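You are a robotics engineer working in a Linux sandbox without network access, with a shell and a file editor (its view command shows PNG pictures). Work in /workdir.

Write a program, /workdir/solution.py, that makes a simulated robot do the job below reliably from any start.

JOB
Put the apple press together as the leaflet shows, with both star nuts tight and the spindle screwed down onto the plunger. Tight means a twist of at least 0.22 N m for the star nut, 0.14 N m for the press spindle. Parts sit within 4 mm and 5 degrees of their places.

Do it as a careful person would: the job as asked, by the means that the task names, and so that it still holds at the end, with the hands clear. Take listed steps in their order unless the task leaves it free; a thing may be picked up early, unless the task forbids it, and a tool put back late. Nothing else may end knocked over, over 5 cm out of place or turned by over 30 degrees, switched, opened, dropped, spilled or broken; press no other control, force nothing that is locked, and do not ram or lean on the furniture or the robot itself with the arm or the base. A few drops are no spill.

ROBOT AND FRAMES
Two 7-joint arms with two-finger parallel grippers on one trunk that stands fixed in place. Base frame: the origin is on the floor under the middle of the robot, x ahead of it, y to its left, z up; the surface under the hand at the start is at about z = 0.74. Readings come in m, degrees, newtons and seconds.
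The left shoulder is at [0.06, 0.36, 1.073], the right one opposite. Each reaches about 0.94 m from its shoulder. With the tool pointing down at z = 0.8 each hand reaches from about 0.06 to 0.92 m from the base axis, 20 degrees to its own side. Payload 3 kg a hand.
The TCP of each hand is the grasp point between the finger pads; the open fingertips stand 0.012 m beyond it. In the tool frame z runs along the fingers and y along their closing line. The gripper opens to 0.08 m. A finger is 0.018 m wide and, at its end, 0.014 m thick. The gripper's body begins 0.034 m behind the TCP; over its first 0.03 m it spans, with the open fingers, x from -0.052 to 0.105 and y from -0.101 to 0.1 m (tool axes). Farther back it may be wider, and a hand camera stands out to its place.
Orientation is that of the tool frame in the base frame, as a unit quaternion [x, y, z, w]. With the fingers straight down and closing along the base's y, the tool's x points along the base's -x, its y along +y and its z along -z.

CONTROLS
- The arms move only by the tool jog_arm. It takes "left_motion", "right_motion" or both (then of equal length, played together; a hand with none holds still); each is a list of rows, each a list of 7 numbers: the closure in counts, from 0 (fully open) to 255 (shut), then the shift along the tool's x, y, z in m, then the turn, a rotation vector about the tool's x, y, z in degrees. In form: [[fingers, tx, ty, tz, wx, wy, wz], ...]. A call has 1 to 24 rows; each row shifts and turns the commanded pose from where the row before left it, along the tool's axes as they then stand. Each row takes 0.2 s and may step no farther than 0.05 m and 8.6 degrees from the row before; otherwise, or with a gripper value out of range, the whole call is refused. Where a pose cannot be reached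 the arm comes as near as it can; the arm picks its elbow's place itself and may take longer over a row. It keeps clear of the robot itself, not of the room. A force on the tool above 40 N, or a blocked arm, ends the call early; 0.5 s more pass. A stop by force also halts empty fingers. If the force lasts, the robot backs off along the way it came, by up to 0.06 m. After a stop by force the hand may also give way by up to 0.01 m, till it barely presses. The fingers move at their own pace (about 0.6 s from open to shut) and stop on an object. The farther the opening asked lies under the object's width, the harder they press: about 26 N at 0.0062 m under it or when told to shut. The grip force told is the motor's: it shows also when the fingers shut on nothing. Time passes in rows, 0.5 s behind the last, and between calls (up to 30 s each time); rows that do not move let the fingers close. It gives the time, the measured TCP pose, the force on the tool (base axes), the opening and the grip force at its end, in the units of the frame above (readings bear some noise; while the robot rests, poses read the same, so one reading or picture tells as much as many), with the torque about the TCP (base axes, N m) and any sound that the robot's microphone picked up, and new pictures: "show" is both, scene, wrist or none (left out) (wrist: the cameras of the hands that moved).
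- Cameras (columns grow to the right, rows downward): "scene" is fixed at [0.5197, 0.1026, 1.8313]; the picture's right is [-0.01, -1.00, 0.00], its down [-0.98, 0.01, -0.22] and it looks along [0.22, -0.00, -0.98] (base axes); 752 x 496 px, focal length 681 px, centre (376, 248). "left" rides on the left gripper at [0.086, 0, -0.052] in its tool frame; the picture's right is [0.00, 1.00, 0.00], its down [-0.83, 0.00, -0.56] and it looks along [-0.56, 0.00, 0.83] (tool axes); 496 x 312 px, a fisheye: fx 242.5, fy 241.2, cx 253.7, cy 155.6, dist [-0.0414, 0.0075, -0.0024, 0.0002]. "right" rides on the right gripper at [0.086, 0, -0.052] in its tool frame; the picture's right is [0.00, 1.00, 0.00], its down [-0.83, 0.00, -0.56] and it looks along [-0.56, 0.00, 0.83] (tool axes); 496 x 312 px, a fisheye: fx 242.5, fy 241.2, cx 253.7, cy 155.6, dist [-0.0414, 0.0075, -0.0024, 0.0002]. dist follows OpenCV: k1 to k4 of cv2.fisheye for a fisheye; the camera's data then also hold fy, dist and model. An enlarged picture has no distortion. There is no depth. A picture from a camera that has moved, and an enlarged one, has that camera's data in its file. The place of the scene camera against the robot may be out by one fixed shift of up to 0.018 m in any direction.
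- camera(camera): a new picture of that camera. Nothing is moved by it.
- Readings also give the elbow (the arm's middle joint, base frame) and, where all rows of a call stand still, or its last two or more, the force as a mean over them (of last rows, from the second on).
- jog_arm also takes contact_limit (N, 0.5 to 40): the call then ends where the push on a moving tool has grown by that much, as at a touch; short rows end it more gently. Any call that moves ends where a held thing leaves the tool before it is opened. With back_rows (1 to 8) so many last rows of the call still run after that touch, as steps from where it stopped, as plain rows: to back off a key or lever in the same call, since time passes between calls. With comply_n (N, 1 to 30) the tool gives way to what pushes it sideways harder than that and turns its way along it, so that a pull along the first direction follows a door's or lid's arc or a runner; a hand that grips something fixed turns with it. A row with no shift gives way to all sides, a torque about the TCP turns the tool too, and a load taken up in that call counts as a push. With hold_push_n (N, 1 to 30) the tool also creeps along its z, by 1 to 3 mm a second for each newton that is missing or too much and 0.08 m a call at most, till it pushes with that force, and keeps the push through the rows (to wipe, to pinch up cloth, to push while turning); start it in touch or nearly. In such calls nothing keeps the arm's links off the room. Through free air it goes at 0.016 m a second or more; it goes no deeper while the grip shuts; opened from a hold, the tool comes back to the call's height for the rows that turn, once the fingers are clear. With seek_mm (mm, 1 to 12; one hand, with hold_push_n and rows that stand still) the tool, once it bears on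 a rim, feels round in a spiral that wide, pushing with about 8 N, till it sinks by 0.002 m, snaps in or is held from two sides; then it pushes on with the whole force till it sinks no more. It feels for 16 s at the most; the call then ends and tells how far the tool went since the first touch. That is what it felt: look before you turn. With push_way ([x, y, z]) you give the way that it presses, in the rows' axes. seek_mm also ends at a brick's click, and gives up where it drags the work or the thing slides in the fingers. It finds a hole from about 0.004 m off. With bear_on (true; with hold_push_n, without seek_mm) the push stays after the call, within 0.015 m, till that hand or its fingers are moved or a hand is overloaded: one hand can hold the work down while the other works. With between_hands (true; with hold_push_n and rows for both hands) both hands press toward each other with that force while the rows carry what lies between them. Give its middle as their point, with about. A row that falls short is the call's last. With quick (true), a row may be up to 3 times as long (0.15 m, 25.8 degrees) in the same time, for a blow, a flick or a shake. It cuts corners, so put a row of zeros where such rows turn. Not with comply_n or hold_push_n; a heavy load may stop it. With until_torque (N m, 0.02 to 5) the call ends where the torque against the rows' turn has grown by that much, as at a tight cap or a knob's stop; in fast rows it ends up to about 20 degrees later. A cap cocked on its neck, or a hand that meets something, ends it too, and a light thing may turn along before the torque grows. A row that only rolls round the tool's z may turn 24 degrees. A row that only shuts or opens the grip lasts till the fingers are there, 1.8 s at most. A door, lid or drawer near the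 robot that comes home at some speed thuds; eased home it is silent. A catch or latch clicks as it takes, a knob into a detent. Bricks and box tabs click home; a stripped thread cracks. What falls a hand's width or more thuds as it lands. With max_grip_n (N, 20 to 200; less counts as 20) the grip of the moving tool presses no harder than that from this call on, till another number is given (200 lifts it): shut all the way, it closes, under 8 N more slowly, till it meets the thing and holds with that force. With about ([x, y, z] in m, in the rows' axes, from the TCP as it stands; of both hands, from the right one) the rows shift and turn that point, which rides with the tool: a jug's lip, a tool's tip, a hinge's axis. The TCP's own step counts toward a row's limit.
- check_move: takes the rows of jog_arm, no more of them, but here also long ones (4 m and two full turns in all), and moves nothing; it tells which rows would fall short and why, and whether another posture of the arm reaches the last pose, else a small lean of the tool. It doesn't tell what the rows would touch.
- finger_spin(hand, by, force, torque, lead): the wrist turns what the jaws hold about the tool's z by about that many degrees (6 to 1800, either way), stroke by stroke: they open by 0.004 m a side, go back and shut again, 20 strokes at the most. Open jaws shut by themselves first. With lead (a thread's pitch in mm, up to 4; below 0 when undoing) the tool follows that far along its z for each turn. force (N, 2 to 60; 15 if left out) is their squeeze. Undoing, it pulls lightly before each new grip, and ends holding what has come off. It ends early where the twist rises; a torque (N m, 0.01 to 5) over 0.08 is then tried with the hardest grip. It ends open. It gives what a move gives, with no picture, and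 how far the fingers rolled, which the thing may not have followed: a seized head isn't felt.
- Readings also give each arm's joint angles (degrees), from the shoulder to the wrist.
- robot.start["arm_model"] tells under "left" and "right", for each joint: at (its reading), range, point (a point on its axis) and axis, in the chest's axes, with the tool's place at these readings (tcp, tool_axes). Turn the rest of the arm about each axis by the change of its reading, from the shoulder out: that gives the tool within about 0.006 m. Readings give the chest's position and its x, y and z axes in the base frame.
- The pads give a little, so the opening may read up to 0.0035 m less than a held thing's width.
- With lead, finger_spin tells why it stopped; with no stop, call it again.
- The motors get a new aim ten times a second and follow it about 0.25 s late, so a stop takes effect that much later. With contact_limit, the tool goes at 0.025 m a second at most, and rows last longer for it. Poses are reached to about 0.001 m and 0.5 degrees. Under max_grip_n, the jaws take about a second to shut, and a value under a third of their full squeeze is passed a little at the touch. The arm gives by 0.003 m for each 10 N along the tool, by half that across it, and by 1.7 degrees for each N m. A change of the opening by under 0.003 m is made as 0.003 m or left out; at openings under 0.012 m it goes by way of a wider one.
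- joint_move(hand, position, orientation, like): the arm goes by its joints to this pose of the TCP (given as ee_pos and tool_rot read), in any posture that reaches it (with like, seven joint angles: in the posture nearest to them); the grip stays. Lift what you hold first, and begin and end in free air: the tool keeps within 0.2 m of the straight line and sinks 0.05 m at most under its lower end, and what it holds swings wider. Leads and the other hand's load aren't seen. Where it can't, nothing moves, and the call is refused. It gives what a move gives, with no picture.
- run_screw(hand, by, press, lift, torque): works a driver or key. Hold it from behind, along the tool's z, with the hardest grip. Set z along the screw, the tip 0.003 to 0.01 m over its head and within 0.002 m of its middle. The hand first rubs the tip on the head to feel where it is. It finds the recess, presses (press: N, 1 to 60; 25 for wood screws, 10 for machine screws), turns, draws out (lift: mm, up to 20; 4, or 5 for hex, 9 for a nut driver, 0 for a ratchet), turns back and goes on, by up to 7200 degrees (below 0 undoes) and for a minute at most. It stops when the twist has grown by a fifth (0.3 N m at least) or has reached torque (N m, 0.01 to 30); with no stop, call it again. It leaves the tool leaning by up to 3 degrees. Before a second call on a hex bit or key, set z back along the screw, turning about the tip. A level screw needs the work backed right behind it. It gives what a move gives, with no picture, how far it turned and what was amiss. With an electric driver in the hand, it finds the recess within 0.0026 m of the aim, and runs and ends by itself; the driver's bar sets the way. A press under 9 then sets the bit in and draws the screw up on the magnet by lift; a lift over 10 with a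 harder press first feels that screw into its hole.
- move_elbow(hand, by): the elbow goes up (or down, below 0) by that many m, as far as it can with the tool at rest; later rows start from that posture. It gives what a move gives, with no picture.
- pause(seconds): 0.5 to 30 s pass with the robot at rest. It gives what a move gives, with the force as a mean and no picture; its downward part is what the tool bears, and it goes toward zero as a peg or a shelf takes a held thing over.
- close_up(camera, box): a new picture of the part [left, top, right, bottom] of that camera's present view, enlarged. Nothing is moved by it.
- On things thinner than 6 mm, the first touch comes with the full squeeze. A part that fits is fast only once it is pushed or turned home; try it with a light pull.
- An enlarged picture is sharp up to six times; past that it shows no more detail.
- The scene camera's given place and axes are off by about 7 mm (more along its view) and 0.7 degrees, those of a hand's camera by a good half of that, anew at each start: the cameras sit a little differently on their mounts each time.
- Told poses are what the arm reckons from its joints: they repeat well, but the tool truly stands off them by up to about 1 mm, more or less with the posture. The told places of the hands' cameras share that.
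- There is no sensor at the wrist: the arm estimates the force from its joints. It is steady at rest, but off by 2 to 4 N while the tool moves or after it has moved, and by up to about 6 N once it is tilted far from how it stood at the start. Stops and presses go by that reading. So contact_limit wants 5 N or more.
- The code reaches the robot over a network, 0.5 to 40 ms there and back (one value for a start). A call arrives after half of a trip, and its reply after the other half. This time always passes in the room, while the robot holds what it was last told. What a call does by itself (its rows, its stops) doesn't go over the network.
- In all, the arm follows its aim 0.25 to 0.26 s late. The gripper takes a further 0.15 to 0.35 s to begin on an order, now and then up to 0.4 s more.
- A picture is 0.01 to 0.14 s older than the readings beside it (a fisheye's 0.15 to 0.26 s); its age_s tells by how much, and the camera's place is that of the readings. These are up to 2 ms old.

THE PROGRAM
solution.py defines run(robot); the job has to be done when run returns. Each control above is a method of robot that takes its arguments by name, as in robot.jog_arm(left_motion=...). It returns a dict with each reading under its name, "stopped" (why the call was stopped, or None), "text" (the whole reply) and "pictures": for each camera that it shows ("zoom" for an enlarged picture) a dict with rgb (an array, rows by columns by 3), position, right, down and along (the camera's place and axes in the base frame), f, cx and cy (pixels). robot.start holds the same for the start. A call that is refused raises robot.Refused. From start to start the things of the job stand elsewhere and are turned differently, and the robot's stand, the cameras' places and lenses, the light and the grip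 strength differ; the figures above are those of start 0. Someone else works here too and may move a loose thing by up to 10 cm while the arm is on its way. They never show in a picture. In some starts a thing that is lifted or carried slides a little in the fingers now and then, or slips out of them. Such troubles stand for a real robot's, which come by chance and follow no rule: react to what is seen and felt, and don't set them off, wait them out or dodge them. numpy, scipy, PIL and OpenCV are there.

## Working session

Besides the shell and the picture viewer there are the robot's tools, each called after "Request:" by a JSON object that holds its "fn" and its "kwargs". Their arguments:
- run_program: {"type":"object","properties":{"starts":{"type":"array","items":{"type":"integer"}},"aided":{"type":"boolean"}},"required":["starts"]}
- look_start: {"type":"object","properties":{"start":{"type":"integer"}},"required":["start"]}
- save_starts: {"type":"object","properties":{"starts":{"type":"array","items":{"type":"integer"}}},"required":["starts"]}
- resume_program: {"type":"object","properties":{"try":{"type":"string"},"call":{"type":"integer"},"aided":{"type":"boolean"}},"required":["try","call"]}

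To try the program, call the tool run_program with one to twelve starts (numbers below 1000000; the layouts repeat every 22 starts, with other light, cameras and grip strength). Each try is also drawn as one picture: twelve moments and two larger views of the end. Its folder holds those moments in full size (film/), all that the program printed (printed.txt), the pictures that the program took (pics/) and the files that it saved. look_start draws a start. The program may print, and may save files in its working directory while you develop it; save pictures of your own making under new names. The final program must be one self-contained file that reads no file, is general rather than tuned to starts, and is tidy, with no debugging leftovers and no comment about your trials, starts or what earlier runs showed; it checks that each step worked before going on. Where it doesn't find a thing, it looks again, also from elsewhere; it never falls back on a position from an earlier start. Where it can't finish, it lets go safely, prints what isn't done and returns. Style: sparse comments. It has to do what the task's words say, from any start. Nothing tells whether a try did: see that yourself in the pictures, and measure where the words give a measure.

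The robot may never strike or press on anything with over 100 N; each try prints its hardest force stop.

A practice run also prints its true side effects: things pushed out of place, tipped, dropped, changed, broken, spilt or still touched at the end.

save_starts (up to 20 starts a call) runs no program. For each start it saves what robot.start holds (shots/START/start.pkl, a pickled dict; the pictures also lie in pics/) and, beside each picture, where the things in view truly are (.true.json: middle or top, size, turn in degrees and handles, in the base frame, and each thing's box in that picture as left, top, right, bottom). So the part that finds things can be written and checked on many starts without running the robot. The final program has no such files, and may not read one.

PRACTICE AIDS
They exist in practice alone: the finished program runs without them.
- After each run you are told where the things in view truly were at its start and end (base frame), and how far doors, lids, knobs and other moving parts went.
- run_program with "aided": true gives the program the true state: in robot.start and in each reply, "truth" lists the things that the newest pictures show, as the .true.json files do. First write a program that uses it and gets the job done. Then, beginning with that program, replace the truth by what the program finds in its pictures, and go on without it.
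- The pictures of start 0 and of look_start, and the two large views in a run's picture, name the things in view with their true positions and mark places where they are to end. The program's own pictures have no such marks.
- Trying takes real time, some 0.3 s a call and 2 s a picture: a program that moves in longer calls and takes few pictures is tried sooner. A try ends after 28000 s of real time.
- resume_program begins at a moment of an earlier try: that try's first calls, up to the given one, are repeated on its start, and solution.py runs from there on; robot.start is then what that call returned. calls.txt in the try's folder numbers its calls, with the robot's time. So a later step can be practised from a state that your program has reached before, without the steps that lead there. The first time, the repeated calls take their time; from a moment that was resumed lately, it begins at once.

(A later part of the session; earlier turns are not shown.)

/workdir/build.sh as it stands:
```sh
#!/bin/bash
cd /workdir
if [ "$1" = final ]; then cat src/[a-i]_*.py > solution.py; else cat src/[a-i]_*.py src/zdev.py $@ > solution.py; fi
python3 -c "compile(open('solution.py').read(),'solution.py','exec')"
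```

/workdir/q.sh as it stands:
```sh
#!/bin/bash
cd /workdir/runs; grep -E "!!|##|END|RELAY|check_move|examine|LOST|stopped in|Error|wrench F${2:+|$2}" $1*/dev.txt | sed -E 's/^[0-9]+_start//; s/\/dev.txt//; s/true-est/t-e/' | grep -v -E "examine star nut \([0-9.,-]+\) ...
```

View /workdir/runs/048_start112/film.png

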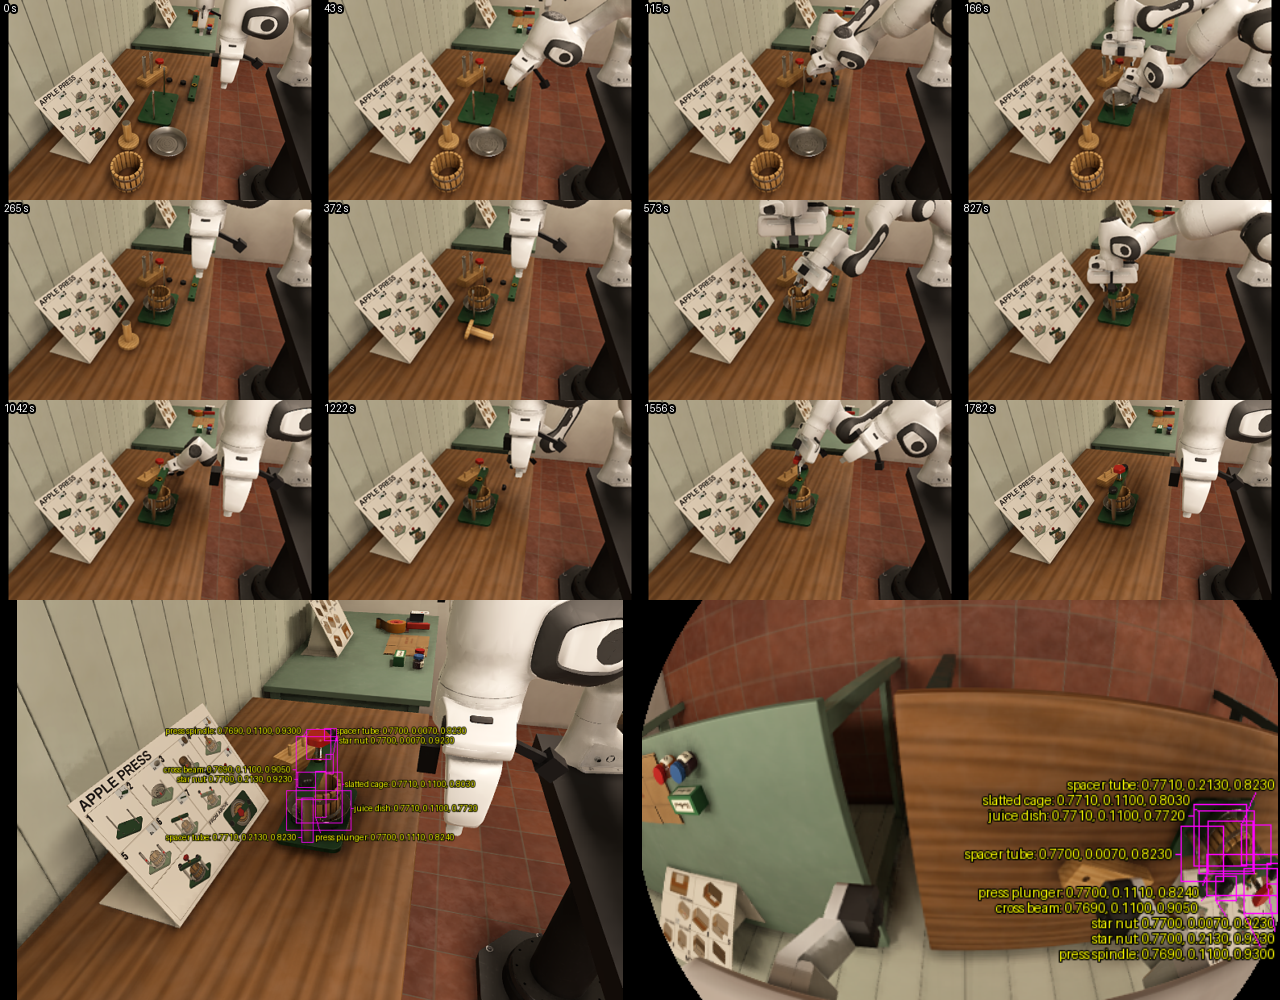

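```bash
cd /workdir; ls runs/048_start110 runs/048_start110/film; head -c 1500 runs/048_start110/calls.txt; for s in 110 111 112; do cut -d' ' -f2- runs/048_start$s/calls.txt | grep -oE "jog_arm|check_move|close_up|pause|finger_spin|joint_move" | sort | uniq -c | tr '\n' ' '; echo; done
```

```text
runs/048_start110:
calls.txt
film
film.png
pics
printed.txt
solution.py

runs/048_start110/film:
00_0s.png
01_53s.png
02_94s.png
03_172s.png
04_245s.png
05_381s.png
06_532s.png
07_779s.png
08_915s.png
09_1141s.png
10_1416s.png
11_1717s.png
1 0.1 s check_move
2 1.8 s jog_arm
3 1.8 s check_move
4 6.1 s jog_arm
5 7.2 s pause
6 7.2 s close_up
7 8.4 s pause
8 8.4 s close_up
9 11.2 s check_move
10 14.5 s jog_arm
11 14.5 s check_move
12 17.8 s jog_arm
13 18.9 s pause
14 18.9 s close_up
15 18.9 s check_move
16 23.0 s jog_arm
17 24.1 s pause
18 24.1 s close_up
19 24.2 s check_move
20 29.1 s jog_arm
21 30.2 s pause
22 30.2 s close_up
23 30.2 s check_move
24 35.5 s jog_arm
25 38.9 s jog_arm
26 40.0 s pause
27 40.0 s close_up
28 40.0 s check_move
29 44.1 s jog_arm
30 45.2 s pause
31 45.2 s close_up
32 45.3 s check_move
33 48.6 s jog_arm
34 48.6 s check_move
35 53.1 s jog_arm
36 54.2 s pause
37 54.2 s close_up
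38 54.3 s check_move
39 57.8 s jog_arm
40 58.9 s pause
41 58.9 s close_up
42 58.9 s check_move
43 64.2 s jog_arm
44 65.2 s jog_arm
45 66.3 s pause
46 66.3 s close_up
47 66.3 s check_move
48 71.6 s jog_arm
49 75.2 s jog_arm
50 76.2 s pause
51 76.2 s close_up
52 76.3 s check_move
53 80.0 s jog_arm
54 81.1 s pause
55 81.1 s close_up
56 81.8 s check_move
57 85.9 s jog_arm
58 88.1 s joint_move
59 88.1 s check_move
60 90.6 s jog_arm
61 90.7 s check_move
62 94.0 s jog_arm
63 95.1 s pause
64 95.1 s close_up
65 96.2 s pause
66 96.2 s close_up
67 96.2 s close_up
68 96.2 s close_up
69 112.3 s check_move
70 112.4 s check_move
71 116.9 s jog_arm
72 118.0 s pause
73 118.0 s close_up
74 118.4 s check_move
75 118.5 s check_move
76 122.8 s jog_arm
77 123.9 s pause
78 123.9 s close_up
79 126.1 s check_move
80 130.0 s jog_arm
81 130.1 s    192 check_move     198 close_up      11 finger_spin     336 jog_arm       4 joint_move     162 pause 
    124 check_move     144 close_up      12 finger_spin     260 jog_arm       2 joint_move     116 pause 
    200 check_move     204 close_up      12 finger_spin     378 jog_arm       4 joint_move     162 pause 
```

```bash
cd /workdir && ls runs/048_start110/pics | wc -l; ls runs/048_start110/pics | head -5; grep -n finger_spin runs/048_start110/calls.txt | tr '\n' ';'; echo; grep -n finger_spin runs/048_start111/calls.txt | tr '\n' ';'; echo; grep -n joint_move runs/048_start110/calls.txt; cat mont.py
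```

```text
402
000_left.json
000_left.png
000_right.json
000_right.png
000_scene.json
660:660 970.2 s finger_spin;664:664 1026.1 s finger_spin;668:668 1082.4 s finger_spin;672:672 1098.4 s finger_spin;790:790 1303.1 s finger_spin;794:794 1359.4 s finger_spin;798:798 1415.7 s finger_spin;802:802 1431.5 s finger_spin;880:880 1580.6 s finger_spin;884:884 1634.4 s finger_spin;888:888 1695.8 s finger_spin;
468:468 665.3 s finger_spin;472:472 721.8 s finger_spin;476:476 778.5 s finger_spin;480:480 794.3 s finger_spin;548:548 925.9 s finger_spin;552:552 982.0 s finger_spin;556:556 1037.8 s finger_spin;560:560 1054.0 s finger_spin;631:631 1194.0 s finger_spin;635:635 1247.9 s finger_spin;639:639 1302.2 s finger_spin;643:643 1317.3 s finger_spin;
58:58 88.1 s joint_move
178:178 265.4 s joint_move
491:491 690.9 s joint_move
574:574 800.5 s joint_move
import sys,cv2,numpy as np
def mont(files,out,cols=2,scale=1.0):
    ims=[cv2.imread(f) if isinstance(f,str) else f for f in files]
    if scale!=1: ims=[cv2.resize(i,None,fx=scale,fy=scale,interpolation=cv2.INTER_AREA if scale<1 else cv2.INTER_CUBIC) for i in ims]
    h=max(i.shape[0] for i in ims); w=max(i.shape[1] for i in ims)
    rows=(len(ims)+cols-1)//cols
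    M=np.zeros((rows*h,cols*w,3),np.uint8)
    for k,i in enumerate(ims):
        M[k//cols*h:k//cols*h+i.shape[0],k%cols*w:k%cols*w+i.shape[1]]=i
    cv2.imwrite(out,M)
if __name__=='__main__':
    mont(sys.argv[4:],sys.argv[1],int(sys.argv[2]),float(sys.argv[3]))
```

View /workdir/runs/048_start110/film.png

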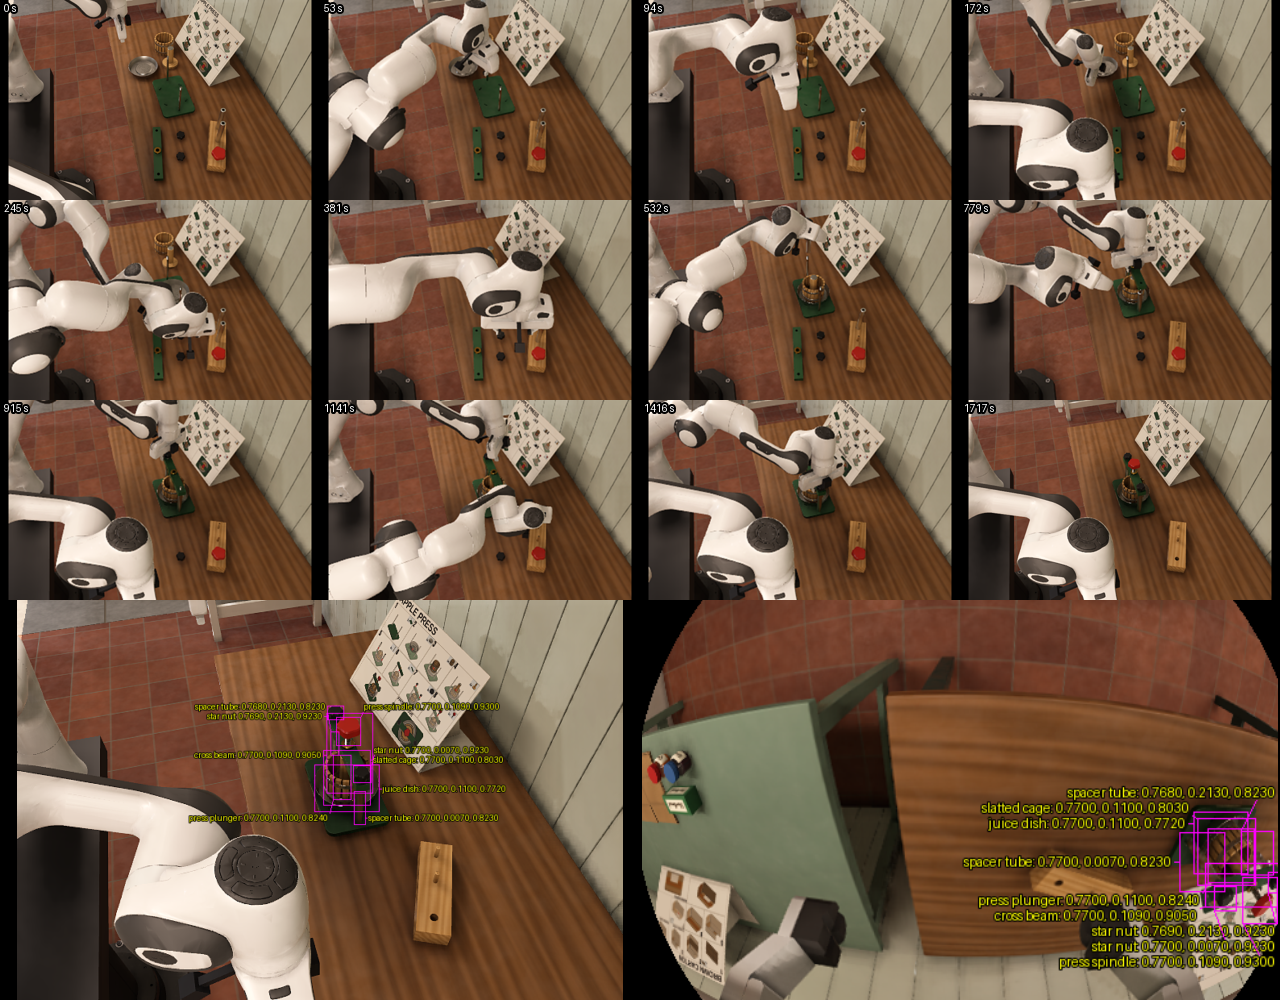

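```bash
cd /workdir && cp solution.py final_v1.py && cp -r src src_v2 && ./build.sh
```

```text
(no output)
```

Request:
{"fn": "run_program", "kwargs": {"starts": [121,122,123,124,125,126,127,128,129,130,131,132]}}

```text
start 121: the program ran to its end; ended at 1420 s after 715 calls; force stops 0; side effects: none; picture: runs/049_start121/film.png
truly, at the start (base frame, m): juice dish middle [0.66, 0.345, 0.755], turned -91.0 degrees; slatted cage middle [0.685, 0.524, 0.782], turned -64.0 degrees; press plunger middle [0.807, 0.384, 0.798], turned -89.0 degrees; spacer tube middle [0.802, -0.084, 0.851], turned -86.0 degrees; spacer tube middle [0.807, -0.149, 0.851], turned -86.0 degrees; cross beam middle [0.59, -0.186, 0.755], turned -103.0 degrees; star nut middle [0.679, -0.15, 0.751], turned -129.0 degrees; star nut middle [0.688, -0.237, 0.751], turned -68.0 degrees; press spindle middle [0.813, -0.234, 0.792], turned -86.0 degrees; peg block middle [0.808, -0.159, 0.78], turned -86.0 degrees; apple press base middle [0.77, 0.11, 0.832], turned -90.0 degrees
truly, at the end (base frame, m): juice dish middle [0.77, 0.109, 0.772], turned -147.0 degrees; slatted cage middle [0.77, 0.11, 0.803], turned -81.0 degrees; press plunger middle [0.769, 0.111, 0.824], turned -75.0 degrees; spacer tube middle [0.77, 0.212, 0.823], turned -30.0 degrees; spacer tube middle [0.768, 0.007, 0.823], turned -77.0 degrees; cross beam middle [0.768, 0.109, 0.905], turned -90.0 degrees; star nut middle [0.769, 0.213, 0.923], turned -135.0 degrees; star nut middle [0.768, 0.007, 0.923], turned -75.0 degrees; press spindle middle [0.768, 0.109, 0.93], turned -82.0 degrees

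start 122: the program ran to its end; ended at 1492 s after 772 calls; force stops 0; side effects: none; picture: runs/049_start122/film.png
truly, at the start (base frame, m): juice dish middle [0.626, 0.368, 0.755], turned -94.0 degrees; slatted cage middle [0.823, 0.508, 0.782], turned -92.0 degrees; press plunger middle [0.816, 0.304, 0.798], turned -97.0 degrees; spacer tube middle [0.792, -0.134, 0.851], turned -94.0 degrees; spacer tube middle [0.787, -0.199, 0.851], turned -94.0 degrees; cross beam middle [0.611, -0.16, 0.755], turned -75.0 degrees; star nut middle [0.708, -0.058, 0.751], turned -94.0 degrees; star nut middle [0.699, -0.178, 0.751], turned -100.0 degrees; press spindle middle [0.781, -0.284, 0.792], turned -94.0 degrees; peg block middle [0.786, -0.209, 0.78], turned -94.0 degrees; apple press base middle [0.77, 0.11, 0.832], turned -90.0 degrees
truly, at the end (base frame, m): juice dish middle [0.769, 0.109, 0.772], turned -152.0 degrees; slatted cage middle [0.77, 0.109, 0.803], turned -117.0 degrees; press plunger middle [0.771, 0.11, 0.824], turned -98.0 degrees; spacer tube middle [0.77, 0.212, 0.823], turned -46.0 degrees; spacer tube middle [0.767, 0.007, 0.823], turned -88.0 degrees; cross beam middle [0.768, 0.109, 0.905], turned -91.0 degrees; star nut middle [0.77, 0.212, 0.923], turned -125.0 degrees; star nut middle [0.768, 0.006, 0.923], turned -96.0 degrees; press spindle middle [0.768, 0.109, 0.93], turned -98.0 degrees
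trouble: the star nut is not where it was

start 123: the program ran to its end; ended at 1451 s after 744 calls; force stops 0; side effects: none; picture: runs/049_start123/film.png
truly, at the start (base frame, m): juice dish middle [0.629, 0.349, 0.755], turned -95.0 degrees; slatted cage middle [0.795, 0.538, 0.782], turned -81.0 degrees; press plunger middle [0.802, 0.393, 0.798], turned -109.0 degrees; spacer tube middle [0.817, -0.148, 0.851], turned -79.0 degrees; spacer tube middle [0.83, -0.212, 0.851], turned -79.0 degrees; cross beam middle [0.576, -0.055, 0.755], turned -83.0 degrees; star nut middle [0.673, -0.053, 0.751], turned -84.0 degrees; star nut middle [0.727, -0.217, 0.751], turned -82.0 degrees; press spindle middle [0.846, -0.296, 0.792], turned -79.0 degrees; peg block middle [0.832, -0.222, 0.78], turned -79.0 degrees; apple press base middle [0.77, 0.11, 0.832], turned -90.0 degrees
truly, at the end (base frame, m): juice dish middle [0.769, 0.111, 0.772], turned -141.0 degrees; slatted cage middle [0.769, 0.11, 0.803], turned -109.0 degrees; press plunger middle [0.77, 0.109, 0.824], turned 177.0 degrees; spacer tube middle [0.769, 0.007, 0.823], turned -60.0 degrees; spacer tube middle [0.77, 0.214, 0.823], turned -87.0 degrees; cross beam middle [0.769, 0.109, 0.905], turned -90.0 degrees; star nut middle [0.77, 0.213, 0.923], turned -88.0 degrees; star nut middle [0.769, 0.007, 0.923], turned -88.0 degrees; press spindle middle [0.769, 0.109, 0.93], turned -37.0 degrees
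trouble: the plunger has slid to the fingertips

start 124: the program ran to its end; ended at 1440 s after 716 calls; force stops 0; side effects: none; picture: runs/049_start124/film.png
truly, at the start (base frame, m): juice dish middle [0.628, 0.358, 0.755], turned -93.0 degrees; slatted cage middle [0.807, 0.503, 0.782], turned -51.0 degrees; press plunger middle [0.796, 0.321, 0.798], turned -86.0 degrees; spacer tube middle [0.829, -0.117, 0.851], turned -101.0 degrees; spacer tube middle [0.817, -0.18, 0.851], turned -101.0 degrees; cross beam middle [0.613, -0.085, 0.755], turned -80.0 degrees; star nut middle [0.716, -0.066, 0.751], turned -118.0 degrees; star nut middle [0.707, -0.248, 0.751], turned -115.0 degrees; press spindle middle [0.802, -0.264, 0.792], turned -101.0 degrees; peg block middle [0.815, -0.19, 0.78], turned -101.0 degrees; apple press base middle [0.77, 0.11, 0.832], turned -90.0 degrees
truly, at the end (base frame, m): juice dish middle [0.768, 0.11, 0.772], turned -139.0 degrees; slatted cage middle [0.768, 0.109, 0.803], turned -80.0 degrees; press plunger middle [0.768, 0.11, 0.824], turned -102.0 degrees; spacer tube middle [0.77, 0.213, 0.823], turned -122.0 degrees; spacer tube middle [0.767, 0.006, 0.823], turned -90.0 degrees; cross beam middle [0.768, 0.109, 0.905], turned -91.0 degrees; star nut middle [0.77, 0.212, 0.923], turned -58.0 degrees; star nut middle [0.767, 0.006, 0.923], turned -119.0 degrees; press spindle middle [0.768, 0.109, 0.93], turned -83.0 degrees
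trouble: no free way for the left hand
trouble: no free way for the left hand

start 125: the program ran to its end; ended at 1451 s after 737 calls; force stops 0; side effects: none; picture: runs/049_start125/film.png
truly, at the start (base frame, m): juice dish middle [0.661, 0.332, 0.755], turned -90.0 degrees; slatted cage middle [0.83, 0.504, 0.782], turned -70.0 degrees; press plunger middle [0.838, 0.333, 0.798], turned -111.0 degrees; spacer tube middle [0.865, -0.102, 0.851], turned -111.0 degrees; spacer tube middle [0.842, -0.163, 0.851], turned -111.0 degrees; cross beam middle [0.631, -0.194, 0.755], turned -95.0 degrees; star nut middle [0.698, -0.141, 0.751], turned -104.0 degrees; star nut middle [0.707, -0.249, 0.751], turned -91.0 degrees; press spindle middle [0.813, -0.243, 0.792], turned -111.0 degrees; peg block middle [0.839, -0.173, 0.78], turned -111.0 degrees; apple press base middle [0.77, 0.11, 0.832], turned -90.0 degrees
truly, at the end (base frame, m): juice dish middle [0.77, 0.11, 0.772], turned -134.0 degrees; slatted cage middle [0.771, 0.11, 0.803], turned -92.0 degrees; press plunger middle [0.77, 0.11, 0.824], turned -96.0 degrees; spacer tube middle [0.77, 0.007, 0.823], turned -105.0 degrees; spacer tube middle [0.77, 0.212, 0.823], turned -90.0 degrees; cross beam middle [0.769, 0.109, 0.905], turned -90.0 degrees; star nut middle [0.77, 0.213, 0.923], turned -65.0 degrees; star nut middle [0.769, 0.007, 0.923], turned -93.0 degrees; press spindle middle [0.769, 0.109, 0.93], turned -88.0 degrees
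trouble: the star nut slipped out of the left hand
trouble: the star nut slipped out of the right hand

start 126: the program ran to its end; ended at 1493 s after 782 calls; force stops 0; side effects: none; picture: runs/049_start126/film.png
truly, at the start (base frame, m): juice dish middle [0.628, 0.338, 0.755], turned -84.0 degrees; slatted cage middle [0.71, 0.537, 0.782], turned -71.0 degrees; press plunger middle [0.795, 0.302, 0.798], turned -101.0 degrees; spacer tube middle [0.821, -0.144, 0.851], turned -91.0 degrees; spacer tube middle [0.82, -0.209, 0.851], turned -91.0 degrees; cross beam middle [0.616, -0.151, 0.755], turned -92.0 degrees; star nut middle [0.75, -0.051, 0.751], turned -91.0 degrees; star nut middle [0.737, -0.118, 0.751], turned -87.0 degrees; press spindle middle [0.818, -0.294, 0.792], turned -91.0 degrees; apple press base middle [0.77, 0.11, 0.832], turned -90.0 degrees; peg block middle [0.819, -0.219, 0.78], turned -91.0 degrees
truly, at the end (base frame, m): juice dish middle [0.771, 0.111, 0.772], turned -124.0 degrees; slatted cage middle [0.771, 0.11, 0.803], turned -105.0 degrees; press plunger middle [0.769, 0.11, 0.824], turned -73.0 degrees; spacer tube middle [0.77, 0.213, 0.823], turned -122.0 degrees; spacer tube middle [0.77, 0.007, 0.823], turned -76.0 degrees; cross beam middle [0.77, 0.109, 0.905], turned -90.0 degrees; star nut middle [0.77, 0.007, 0.923], turned -174.0 degrees; star nut middle [0.77, 0.213, 0.923], turned -130.0 degrees; press spindle middle [0.77, 0.109, 0.93], turned -80.0 degrees

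start 127: the program ran to its end; ended at 1709 s after 912 calls; force stops 0; side effects: none; picture: runs/049_start127/film.png
truly, at the start (base frame, m): juice dish middle [0.66, 0.35, 0.755], turned -90.0 degrees; slatted cage middle [0.81, 0.517, 0.782], turned -102.0 degrees; press plunger middle [0.847, 0.308, 0.798], turned -91.0 degrees; spacer tube middle [0.81, -0.084, 0.851], turned -71.0 degrees; spacer tube middle [0.831, -0.145, 0.851], turned -71.0 degrees; cross beam middle [0.587, -0.125, 0.755], turned -81.0 degrees; star nut middle [0.688, -0.14, 0.751], turned -96.0 degrees; star nut middle [0.706, -0.207, 0.751], turned -102.0 degrees; press spindle middle [0.858, -0.226, 0.792], turned -71.0 degrees; apple press base middle [0.77, 0.11, 0.832], turned -90.0 degrees; peg block middle [0.834, -0.155, 0.78], turned -71.0 degrees
truly, at the end (base frame, m): juice dish middle [0.77, 0.109, 0.772], turned -146.0 degrees; slatted cage middle [0.77, 0.109, 0.803], turned -65.0 degrees; press plunger middle [0.769, 0.111, 0.824], turned -138.0 degrees; spacer tube middle [0.77, 0.213, 0.823], turned -14.0 degrees; spacer tube middle [0.769, 0.007, 0.823], turned -60.0 degrees; cross beam middle [0.769, 0.11, 0.905], turned -90.0 degrees; star nut middle [0.769, 0.213, 0.923], turned -64.0 degrees; star nut middle [0.769, 0.007, 0.923], turned 176.0 degrees; press spindle middle [0.769, 0.11, 0.93], turned -36.0 degrees
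trouble: the juice dish slipped out of the left hand
trouble: the cage slipped out of the left hand
trouble: the plunger is not where it was
trouble: the star nut slipped out of the left hand
trouble: the star nut slipped out of the left hand

start 128: the program ran to its end; ended at 1370 s after 683 calls; force stops 0; side effects: none; picture: runs/049_start128/film.png
truly, at the start (base frame, m): juice dish middle [0.652, 0.347, 0.755], turned -88.0 degrees; slatted cage middle [0.816, 0.514, 0.782], turned -97.0 degrees; press plunger middle [0.82, 0.346, 0.798], turned -98.0 degrees; spacer tube middle [0.81, -0.118, 0.851], turned -94.0 degrees; spacer tube middle [0.805, -0.183, 0.851], turned -94.0 degrees; cross beam middle [0.603, -0.087, 0.755], turned -74.0 degrees; star nut middle [0.693, -0.155, 0.751], turned -78.0 degrees; star nut middle [0.707, -0.259, 0.751], turned -91.0 degrees; press spindle middle [0.799, -0.268, 0.792], turned -94.0 degrees; peg block middle [0.804, -0.193, 0.78], turned -94.0 degrees; apple press base middle [0.77, 0.11, 0.832], turned -90.0 degrees
truly, at the end (base frame, m): juice dish middle [0.77, 0.11, 0.772], turned -146.0 degrees; slatted cage middle [0.77, 0.11, 0.803], turned -115.0 degrees; press plunger middle [0.769, 0.11, 0.824], turned -82.0 degrees; spacer tube middle [0.769, 0.213, 0.823], turned -46.0 degrees; spacer tube middle [0.769, 0.007, 0.823], turned -89.0 degrees; cross beam middle [0.77, 0.109, 0.905], turned -90.0 degrees; star nut middle [0.769, 0.213, 0.923], turned -89.0 degrees; star nut middle [0.77, 0.007, 0.923], turned -89.0 degrees; press spindle middle [0.77, 0.109, 0.93], turned -82.0 degrees
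trouble: the cross beam is not where it was

start 129: the program ran to its end; ended at 1422 s after 605 calls; force stops 0; side effects: press cage on the floor; picture: runs/049_start129/film.png
truly, at the start (base frame, m): juice dish middle [0.625, 0.365, 0.755], turned -94.0 degrees; slatted cage middle [0.827, 0.472, 0.782], turned -90.0 degrees; press plunger middle [0.838, 0.34, 0.798], turned -92.0 degrees; spacer tube middle [0.896, -0.148, 0.851], turned -125.0 degrees; spacer tube middle [0.858, -0.201, 0.851], turned -125.0 degrees; cross beam middle [0.622, -0.165, 0.755], turned -91.0 degrees; star nut middle [0.711, -0.145, 0.751], turned -69.0 degrees; star nut middle [0.697, -0.228, 0.751], turned -92.0 degrees; press spindle middle [0.809, -0.271, 0.792], turned -125.0 degrees; apple press base middle [0.77, 0.11, 0.832], turned -90.0 degrees
truly, at the end (base frame, m): juice dish middle [0.77, 0.11, 0.772], turned -146.0 degrees; slatted cage middle [1.17, 0.127, 0.055], turned 152.0 degrees; press plunger middle [0.838, 0.34, 0.798], turned -92.0 degrees; spacer tube middle [0.896, -0.148, 0.851], turned -125.0 degrees; spacer tube middle [0.858, -0.201, 0.851], turned -125.0 degrees; cross beam middle [0.622, -0.165, 0.755], turned -91.0 degrees; star nut middle [0.711, -0.145, 0.751], turned -69.0 degrees; star nut middle [0.697, -0.228, 0.751], turned -92.0 degrees; press spindle middle [0.809, -0.271, 0.792], turned -125.0 degrees
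trouble: the juice dish slipped out of the left hand
trouble: the juice dish slipped out of the right hand
trouble: the cage slipped out of the left hand
trouble: the cage was not found
trouble: the cage was not found
trouble: the cage was not found
trouble: the cage was not found
trouble: the cage was not found
trouble: the cage was not found
trouble: the cage was not found
stopped, as too many attempts failed; not done: cage in the dish, plunger in the cage, spacer tube on its rod, spacer tube on its rod, cross beam on the tubes, star nut tight, star nut tight, spindle screwed down

start 130: the program ran to its end; ended at 1359 s after 662 calls; force stops 0; side effects: none; picture: runs/049_start130/film.png
truly, at the start (base frame, m): juice dish middle [0.688, 0.34, 0.755], turned -86.0 degrees; slatted cage middle [0.716, 0.503, 0.782], turned -85.0 degrees; press plunger middle [0.842, 0.346, 0.798], turned -96.0 degrees; spacer tube middle [0.816, -0.113, 0.851], turned -77.0 degrees; spacer tube middle [0.831, -0.177, 0.851], turned -77.0 degrees; cross beam middle [0.617, -0.187, 0.755], turned -111.0 degrees; star nut middle [0.728, -0.112, 0.751], turned -83.0 degrees; star nut middle [0.735, -0.195, 0.751], turned -79.0 degrees; press spindle middle [0.85, -0.259, 0.792], turned -77.0 degrees; peg block middle [0.833, -0.186, 0.78], turned -77.0 degrees; apple press base middle [0.77, 0.11, 0.832], turned -90.0 degrees
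truly, at the end (base frame, m): juice dish middle [0.77, 0.109, 0.772], turned -128.0 degrees; slatted cage middle [0.769, 0.109, 0.803], turned -112.0 degrees; press plunger middle [0.769, 0.11, 0.824], turned -109.0 degrees; spacer tube middle [0.769, 0.213, 0.823], turned -30.0 degrees; spacer tube middle [0.769, 0.007, 0.823], turned -61.0 degrees; cross beam middle [0.769, 0.109, 0.905], turned -90.0 degrees; star nut middle [0.769, 0.213, 0.923], turned -124.0 degrees; star nut middle [0.769, 0.007, 0.923], turned -76.0 degrees; press spindle middle [0.769, 0.109, 0.93], turned -31.0 degrees

start 131: the program ran to its end; ended at 1386 s after 699 calls; force stops 0; side effects: none; picture: runs/049_start131/film.png
truly, at the start (base frame, m): juice dish middle [0.66, 0.342, 0.755], turned -93.0 degrees; slatted cage middle [0.66, 0.516, 0.782], turned -57.0 degrees; press plunger middle [0.829, 0.311, 0.798], turned -105.0 degrees; spacer tube middle [0.79, -0.095, 0.851], turned -75.0 degrees; spacer tube middle [0.807, -0.158, 0.851], turned -75.0 degrees; cross beam middle [0.621, -0.175, 0.755], turned -98.0 degrees; star nut middle [0.702, -0.106, 0.751], turned -114.0 degrees; star nut middle [0.702, -0.174, 0.751], turned -74.0 degrees; press spindle middle [0.829, -0.24, 0.792], turned -75.0 degrees; peg block middle [0.809, -0.168, 0.78], turned -75.0 degrees; apple press base middle [0.77, 0.11, 0.832], turned -90.0 degrees
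truly, at the end (base frame, m): juice dish middle [0.771, 0.11, 0.772], turned -136.0 degrees; slatted cage middle [0.771, 0.11, 0.803], turned -91.0 degrees; press plunger middle [0.77, 0.11, 0.824], turned -105.0 degrees; spacer tube middle [0.77, 0.213, 0.823], turned -6.0 degrees; spacer tube middle [0.769, 0.007, 0.823], turned -60.0 degrees; cross beam middle [0.769, 0.109, 0.905], turned -90.0 degrees; star nut middle [0.77, 0.213, 0.923], turned -137.0 degrees; star nut middle [0.769, 0.007, 0.923], turned -75.0 degrees; press spindle middle [0.769, 0.109, 0.93], turned -32.0 degrees
trouble: the juice dish is not where it was

start 132: the program ran to its end; ended at 1365 s after 663 calls; force stops 0; side effects: none; picture: runs/049_start132/film.png
truly, at the start (base frame, m): juice dish middle [0.668, 0.342, 0.755], turned -94.0 degrees; slatted cage middle [0.823, 0.479, 0.782], turned -90.0 degrees; press plunger middle [0.824, 0.348, 0.798], turned -106.0 degrees; spacer tube middle [0.9, -0.151, 0.851], turned -114.0 degrees; spacer tube middle [0.873, -0.21, 0.851], turned -114.0 degrees; cross beam middle [0.616, -0.179, 0.755], turned -102.0 degrees; star nut middle [0.737, -0.125, 0.751], turned -65.0 degrees; star nut middle [0.706, -0.224, 0.751], turned -56.0 degrees; press spindle middle [0.839, -0.287, 0.792], turned -114.0 degrees; apple press base middle [0.77, 0.11, 0.832], turned -90.0 degrees; peg block middle [0.869, -0.219, 0.78], turned -114.0 degrees
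truly, at the end (base frame, m): juice dish middle [0.77, 0.109, 0.772], turned -153.0 degrees; slatted cage middle [0.769, 0.109, 0.803], turned -111.0 degrees; press plunger middle [0.77, 0.11, 0.824], turned -91.0 degrees; spacer tube middle [0.769, 0.006, 0.823], turned -105.0 degrees; spacer tube middle [0.77, 0.213, 0.823], turned -90.0 degrees; cross beam middle [0.769, 0.109, 0.905], turned -90.0 degrees; star nut middle [0.77, 0.213, 0.923], turned -49.0 degrees; star nut middle [0.769, 0.007, 0.923], turned -65.0 degrees; press spindle middle [0.769, 0.109, 0.93], turned -89.0 degrees
```

```bash
cd /workdir && ./q.sh 049; grep -n -B8 -A4 "cage slipped" runs/049_start129/dev.txt | cut -c1-230
```

```text
121: 185 refresh cross beam LOST q0.09 [0s c142 v30]
121: 197 examine cross beam (605.9,-253.1,740.3) lean0.5  [8s c152 v32]
121: 365 choose cross beam right grasp0 cost 0.00 pick(605.8,-253.1,754.8) lean0@-2 camdir-103 place(583.5,-37.9,754.5) lean0@0 camdir-90 RELAY lean0  [2s c374 v80]
121: 707 follow_base ## base moved by -1.5,-0.2,-0.1 yaw -0.5 q0.78 [0s c633 v138]
121: 851 END undone [] calls 715 views 153 robot time 1419.6
122: 162 examine star nut None  [11s c85 v19]
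122: 182 examine star nut None  [5s c115 v29]
122: 234 examine star nut (699.2,-178.9,740.0) lean0.0  [9s c190 v46]
122: 458 !! spot_check: the star nut is not where it was q [0.02] call 495 view 110
122: 476 examine star nut (626.8,-40.5,740.0) lean0.2  [8s c518 v116]
122: 804 follow_base ## base moved by -0.6,-1.4,-0.1 yaw -0.6 q0.69 [0s c691 v152]
122: 930 END undone [] calls 772 views 166 robot time 1491.7
123: 219 !! pick: the plunger has slid to the fingertips q [0.77, 0.8, 0.76, 0.38, 0.64, 0.26] call 224 view 44
123: 234 examine plunger (803.9,393.4,740.3) lean0.4  [7s c245 v50]
123: 903 END undone [] calls 744 views 158 robot time 1450.8
124: 423 !! travel: no free way for the left hand q [] call 431 view 96
124: 432 !! travel: no free way for the left hand q [] call 433 view 97
124: 456 examine star nut (715.8,-66.6,740.0) lean0.3  [8s c461 v103]
124: 800 follow_base ## base moved by -1.8,-1.0,-0.1 yaw -0.7 q0.71 [0s c632 v139]
124: 938 END undone [] calls 716 views 154 robot time 1440.0
125: 385    call 426 jog_arm ['stopped in row 6 (left hand): the held thing left the tool; the commanded pose is now the measured one']
125: 385 !! pick: the star nut slipped out of the left hand q [0.64, 0.62] call 427 view 95
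125: 402 examine star nut (702.0,-141.0,740.0) lean0.2  [8s c448 v101]
125: 579    call 550 jog_arm ['stopped in row 6 (right hand): the held thing left the tool; the commanded pose is now the measured one']
125: 579 !! pick: the star nut slipped out of the right hand q [0.72, 0.7] call 550 view 121
125: 590 examine star nut (705.0,-248.3,740.0) lean0.1  [6s c571 v127]
125: 903 END undone [] calls 737 views 160 robot time 1450.5
126: 944 END undone [] calls 782 views 166 robot time 1493.3
127: 160    call 102 jog_arm ['stopped in row 5 (left hand): the held thing left the tool; the commanded pose is now the measured one']
127: 160 !! pick: the juice dish slipped out of the left hand q [0.73, 0.78] call 102 view 21
127: 172 examine juice dish (656.9,354.3,740.2) lean0.2  [5s c125 v27]
127: 220    call 202 jog_arm ['stopped in row 5 (left hand): the held thing left the tool; the commanded pose is now the measured one']
127: 220 !! travel: the cage slipped out of the left hand q [] call 202 view 41
127: 235 examine cage (808.6,517.7,740.2) lean0.2  [8s c223 v47]
127: 278 !! spot_check: the plunger is not where it was q [0.08] call 287 view 59
127: 297 examine plunger (866.6,361.5,740.1) lean0.1  [8s c308 v65]
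127: 467    call 545 jog_arm ['stopped in row 6 (left hand): the held thing left the tool; the commanded pose is now the measured one']
127: 467 !! travel: the star nut slipped out of the left hand q [] call 545 view 120
127: 485 examine star nut (673.7,-120.8,759.1) lean89.9  [10s c568 v126]
127: 497    call 587 jog_arm ['stopped in row 4 (left hand): the held thing left the tool; the commanded pose is now the measured one']
127: 497 !! travel: the star nut slipped out of the left hand q [] call 587 view 129
127: 510 examine star nut (626.3,-150.5,761.8) lean179.3  [6s c608 v135]
127: 696 choose star nut left grasp20 cost 2.18 pick(624.3,-151.2,757.0) lean43@17 camdir18 place(583.1,-79.0,762.4) lean30@0 camdir180 RELAY lean107  [11s c697 v153]
127: 738 examine star nut (570.3,-79.1,758.5) lean89.3  [9s c746 v162]
127:1020 END undone [] calls 912 views 194 robot time 1709.0
128: 356 !! spot_check: the cross beam is not where it was q [0.04] call 364 view 79
128: 382 examine cross beam (614.8,-38.6,740.1) lean0.4  [12s c385 v85]
128: 884 END undone [] calls 683 views 150 robot time 1370.5
129: 175    call 107 jog_arm ['stopped in row 8 (left hand): the held thing left the tool; the commanded pose is now the measured one']
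129: 175 !! travel: the juice dish slipped out of the left hand q [] call 107 view 22
129: 188 examine juice dish (624.4,309.1,740.5) lean0.4  [5s c130 v28]
129: 200    call 153 jog_arm ['stopped in row 4 (right hand): the held thing left the tool; the commanded pose is now the measured one']
129: 200 !! travel: the juice dish slipped out of the right hand q [] call 153 view 31
129: 214 examine juice dish (625.1,305.7,740.4) lean0.4  [6s c177 v37]
129: 266    call 252 jog_arm ['heard: thud', 'stopped in row 18 (left hand): the held thing left the tool; the commanded pose is now the measured one']
129: 266 !! travel: the cage slipped out of the left hand q [] call 252 view 51
129: 458 examine cage None  [13s c293 v65]
129: 532 !! survey: the cage was not found q [0.23, 0.22, 0.24, 0.25, 0.26, 0.22] call 303 view 69
129: 650 examine cage None  [13s c341 v83]
129: 708 !! survey: the cage was not found q [0.2, 0.23, 0.22, 0.25, 0.26, 0.22] call 353 view 87
129: 830 examine cage None  [11s c391 v101]
129: 886 !! survey: the cage was not found q [0.24, 0.22, 0.22, 0.26, 0.23, 0.25] call 403 view 105
129:1009 examine cage None  [10s c443 v119]
129:1070 !! survey: the cage was not found q [0.26, 0.18, 0.23, 0.24, 0.47, 0.27] call 457 view 123
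129:1208 examine cage None  [14s c497 v137]
129:1272 !! survey: the cage was not found q [0.23, 0.2, 0.19, 0.26, 0.43, 0.22] call 510 view 141
129:1444 !! survey: the cage was not found q [0.23, 0.46, 0.22, 0.23, 0.21, 0.25] call 550 view 157
129:1561 examine cage None  [11s c590 v171]
129:1619 !! survey: the cage was not found q [0.23, 0.22, 0.25, 0.27, 0.26, 0.23] call 600 view 175
129:1627 END undone ['cage in the dish', 'plunger in the cage', 'spacer tube on its rod', 'spacer tube on its rod', 'cross beam on the tubes', 'star nut tight', 'star nut tight', 'spindle sc
130: 862 END undone [] calls 662 views 145 robot time 1359.3
131: 161 !! spot_check: the juice dish is not where it was q [0.15] call 92 view 20
131: 173 examine juice dish (602.2,296.4,740.2) lean0.2  [5s c115 v26]
131: 843 END undone [] calls 699 views 150 robot time 1385.8
132: 835 END undone [] calls 663 views 144 robot time 1365.4
73- 246 inspect juice dish (770.8,110.4,756.1) lean0.3 off 0.5,0.0,-0.5 q0.75 [0s c219 v44]
74- 246 install juice dish  [45s c219 v44]
75- 255 choose cage left grasp0 cost 0.00 pick(796.2,432.5,801.8) lean0@-176 camdir141 place(726.5,85.1,822.6) lean0@99 camdir120  [1s c236 v48]
76- 257 spot_check cage (828.0,472.1,739.1) lean0.1 off 0.9 q0.77 [1s c240 v49]
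77- 260 spot_check cage (827.3,472.1,739.4) lean0.1 off 0.8 q0.73 [1s c244 v50]
78- 263 measure cage (829.2,471.0,768.7) lean0.1 slid 2.3 shifts 0.0,0.0,0.0 q0.77 [0s c250 v51]
79- 263 pick w 9.1 J [-5.0, 51.0, -1.0, 77.0, 1.0, 52.0, -45.0]  [8s c250 v51]
80- 266    call 252 jog_arm ['heard: thud', 'stopped in row 18 (left hand): the held thing left the tool; the commanded pose is now the measured one']
81: 266 !! travel: the cage slipped out of the left hand q [] call 252 view 51
82- 268    call 253 jog_arm ['heard: thud, thud']
83- 274 best_fit cage seeds 2 -> 0.00  [0s c263 v55]
84- 277 best_fit cage seeds 414 -> 0.13 (771.5,277.3,794.9) lean90  [3s c263 v55]
85- 278 best_fit cage seeds 184 -> 0.29 (793.3,244.4,812.2) lean81  [1s c263 v55]
```

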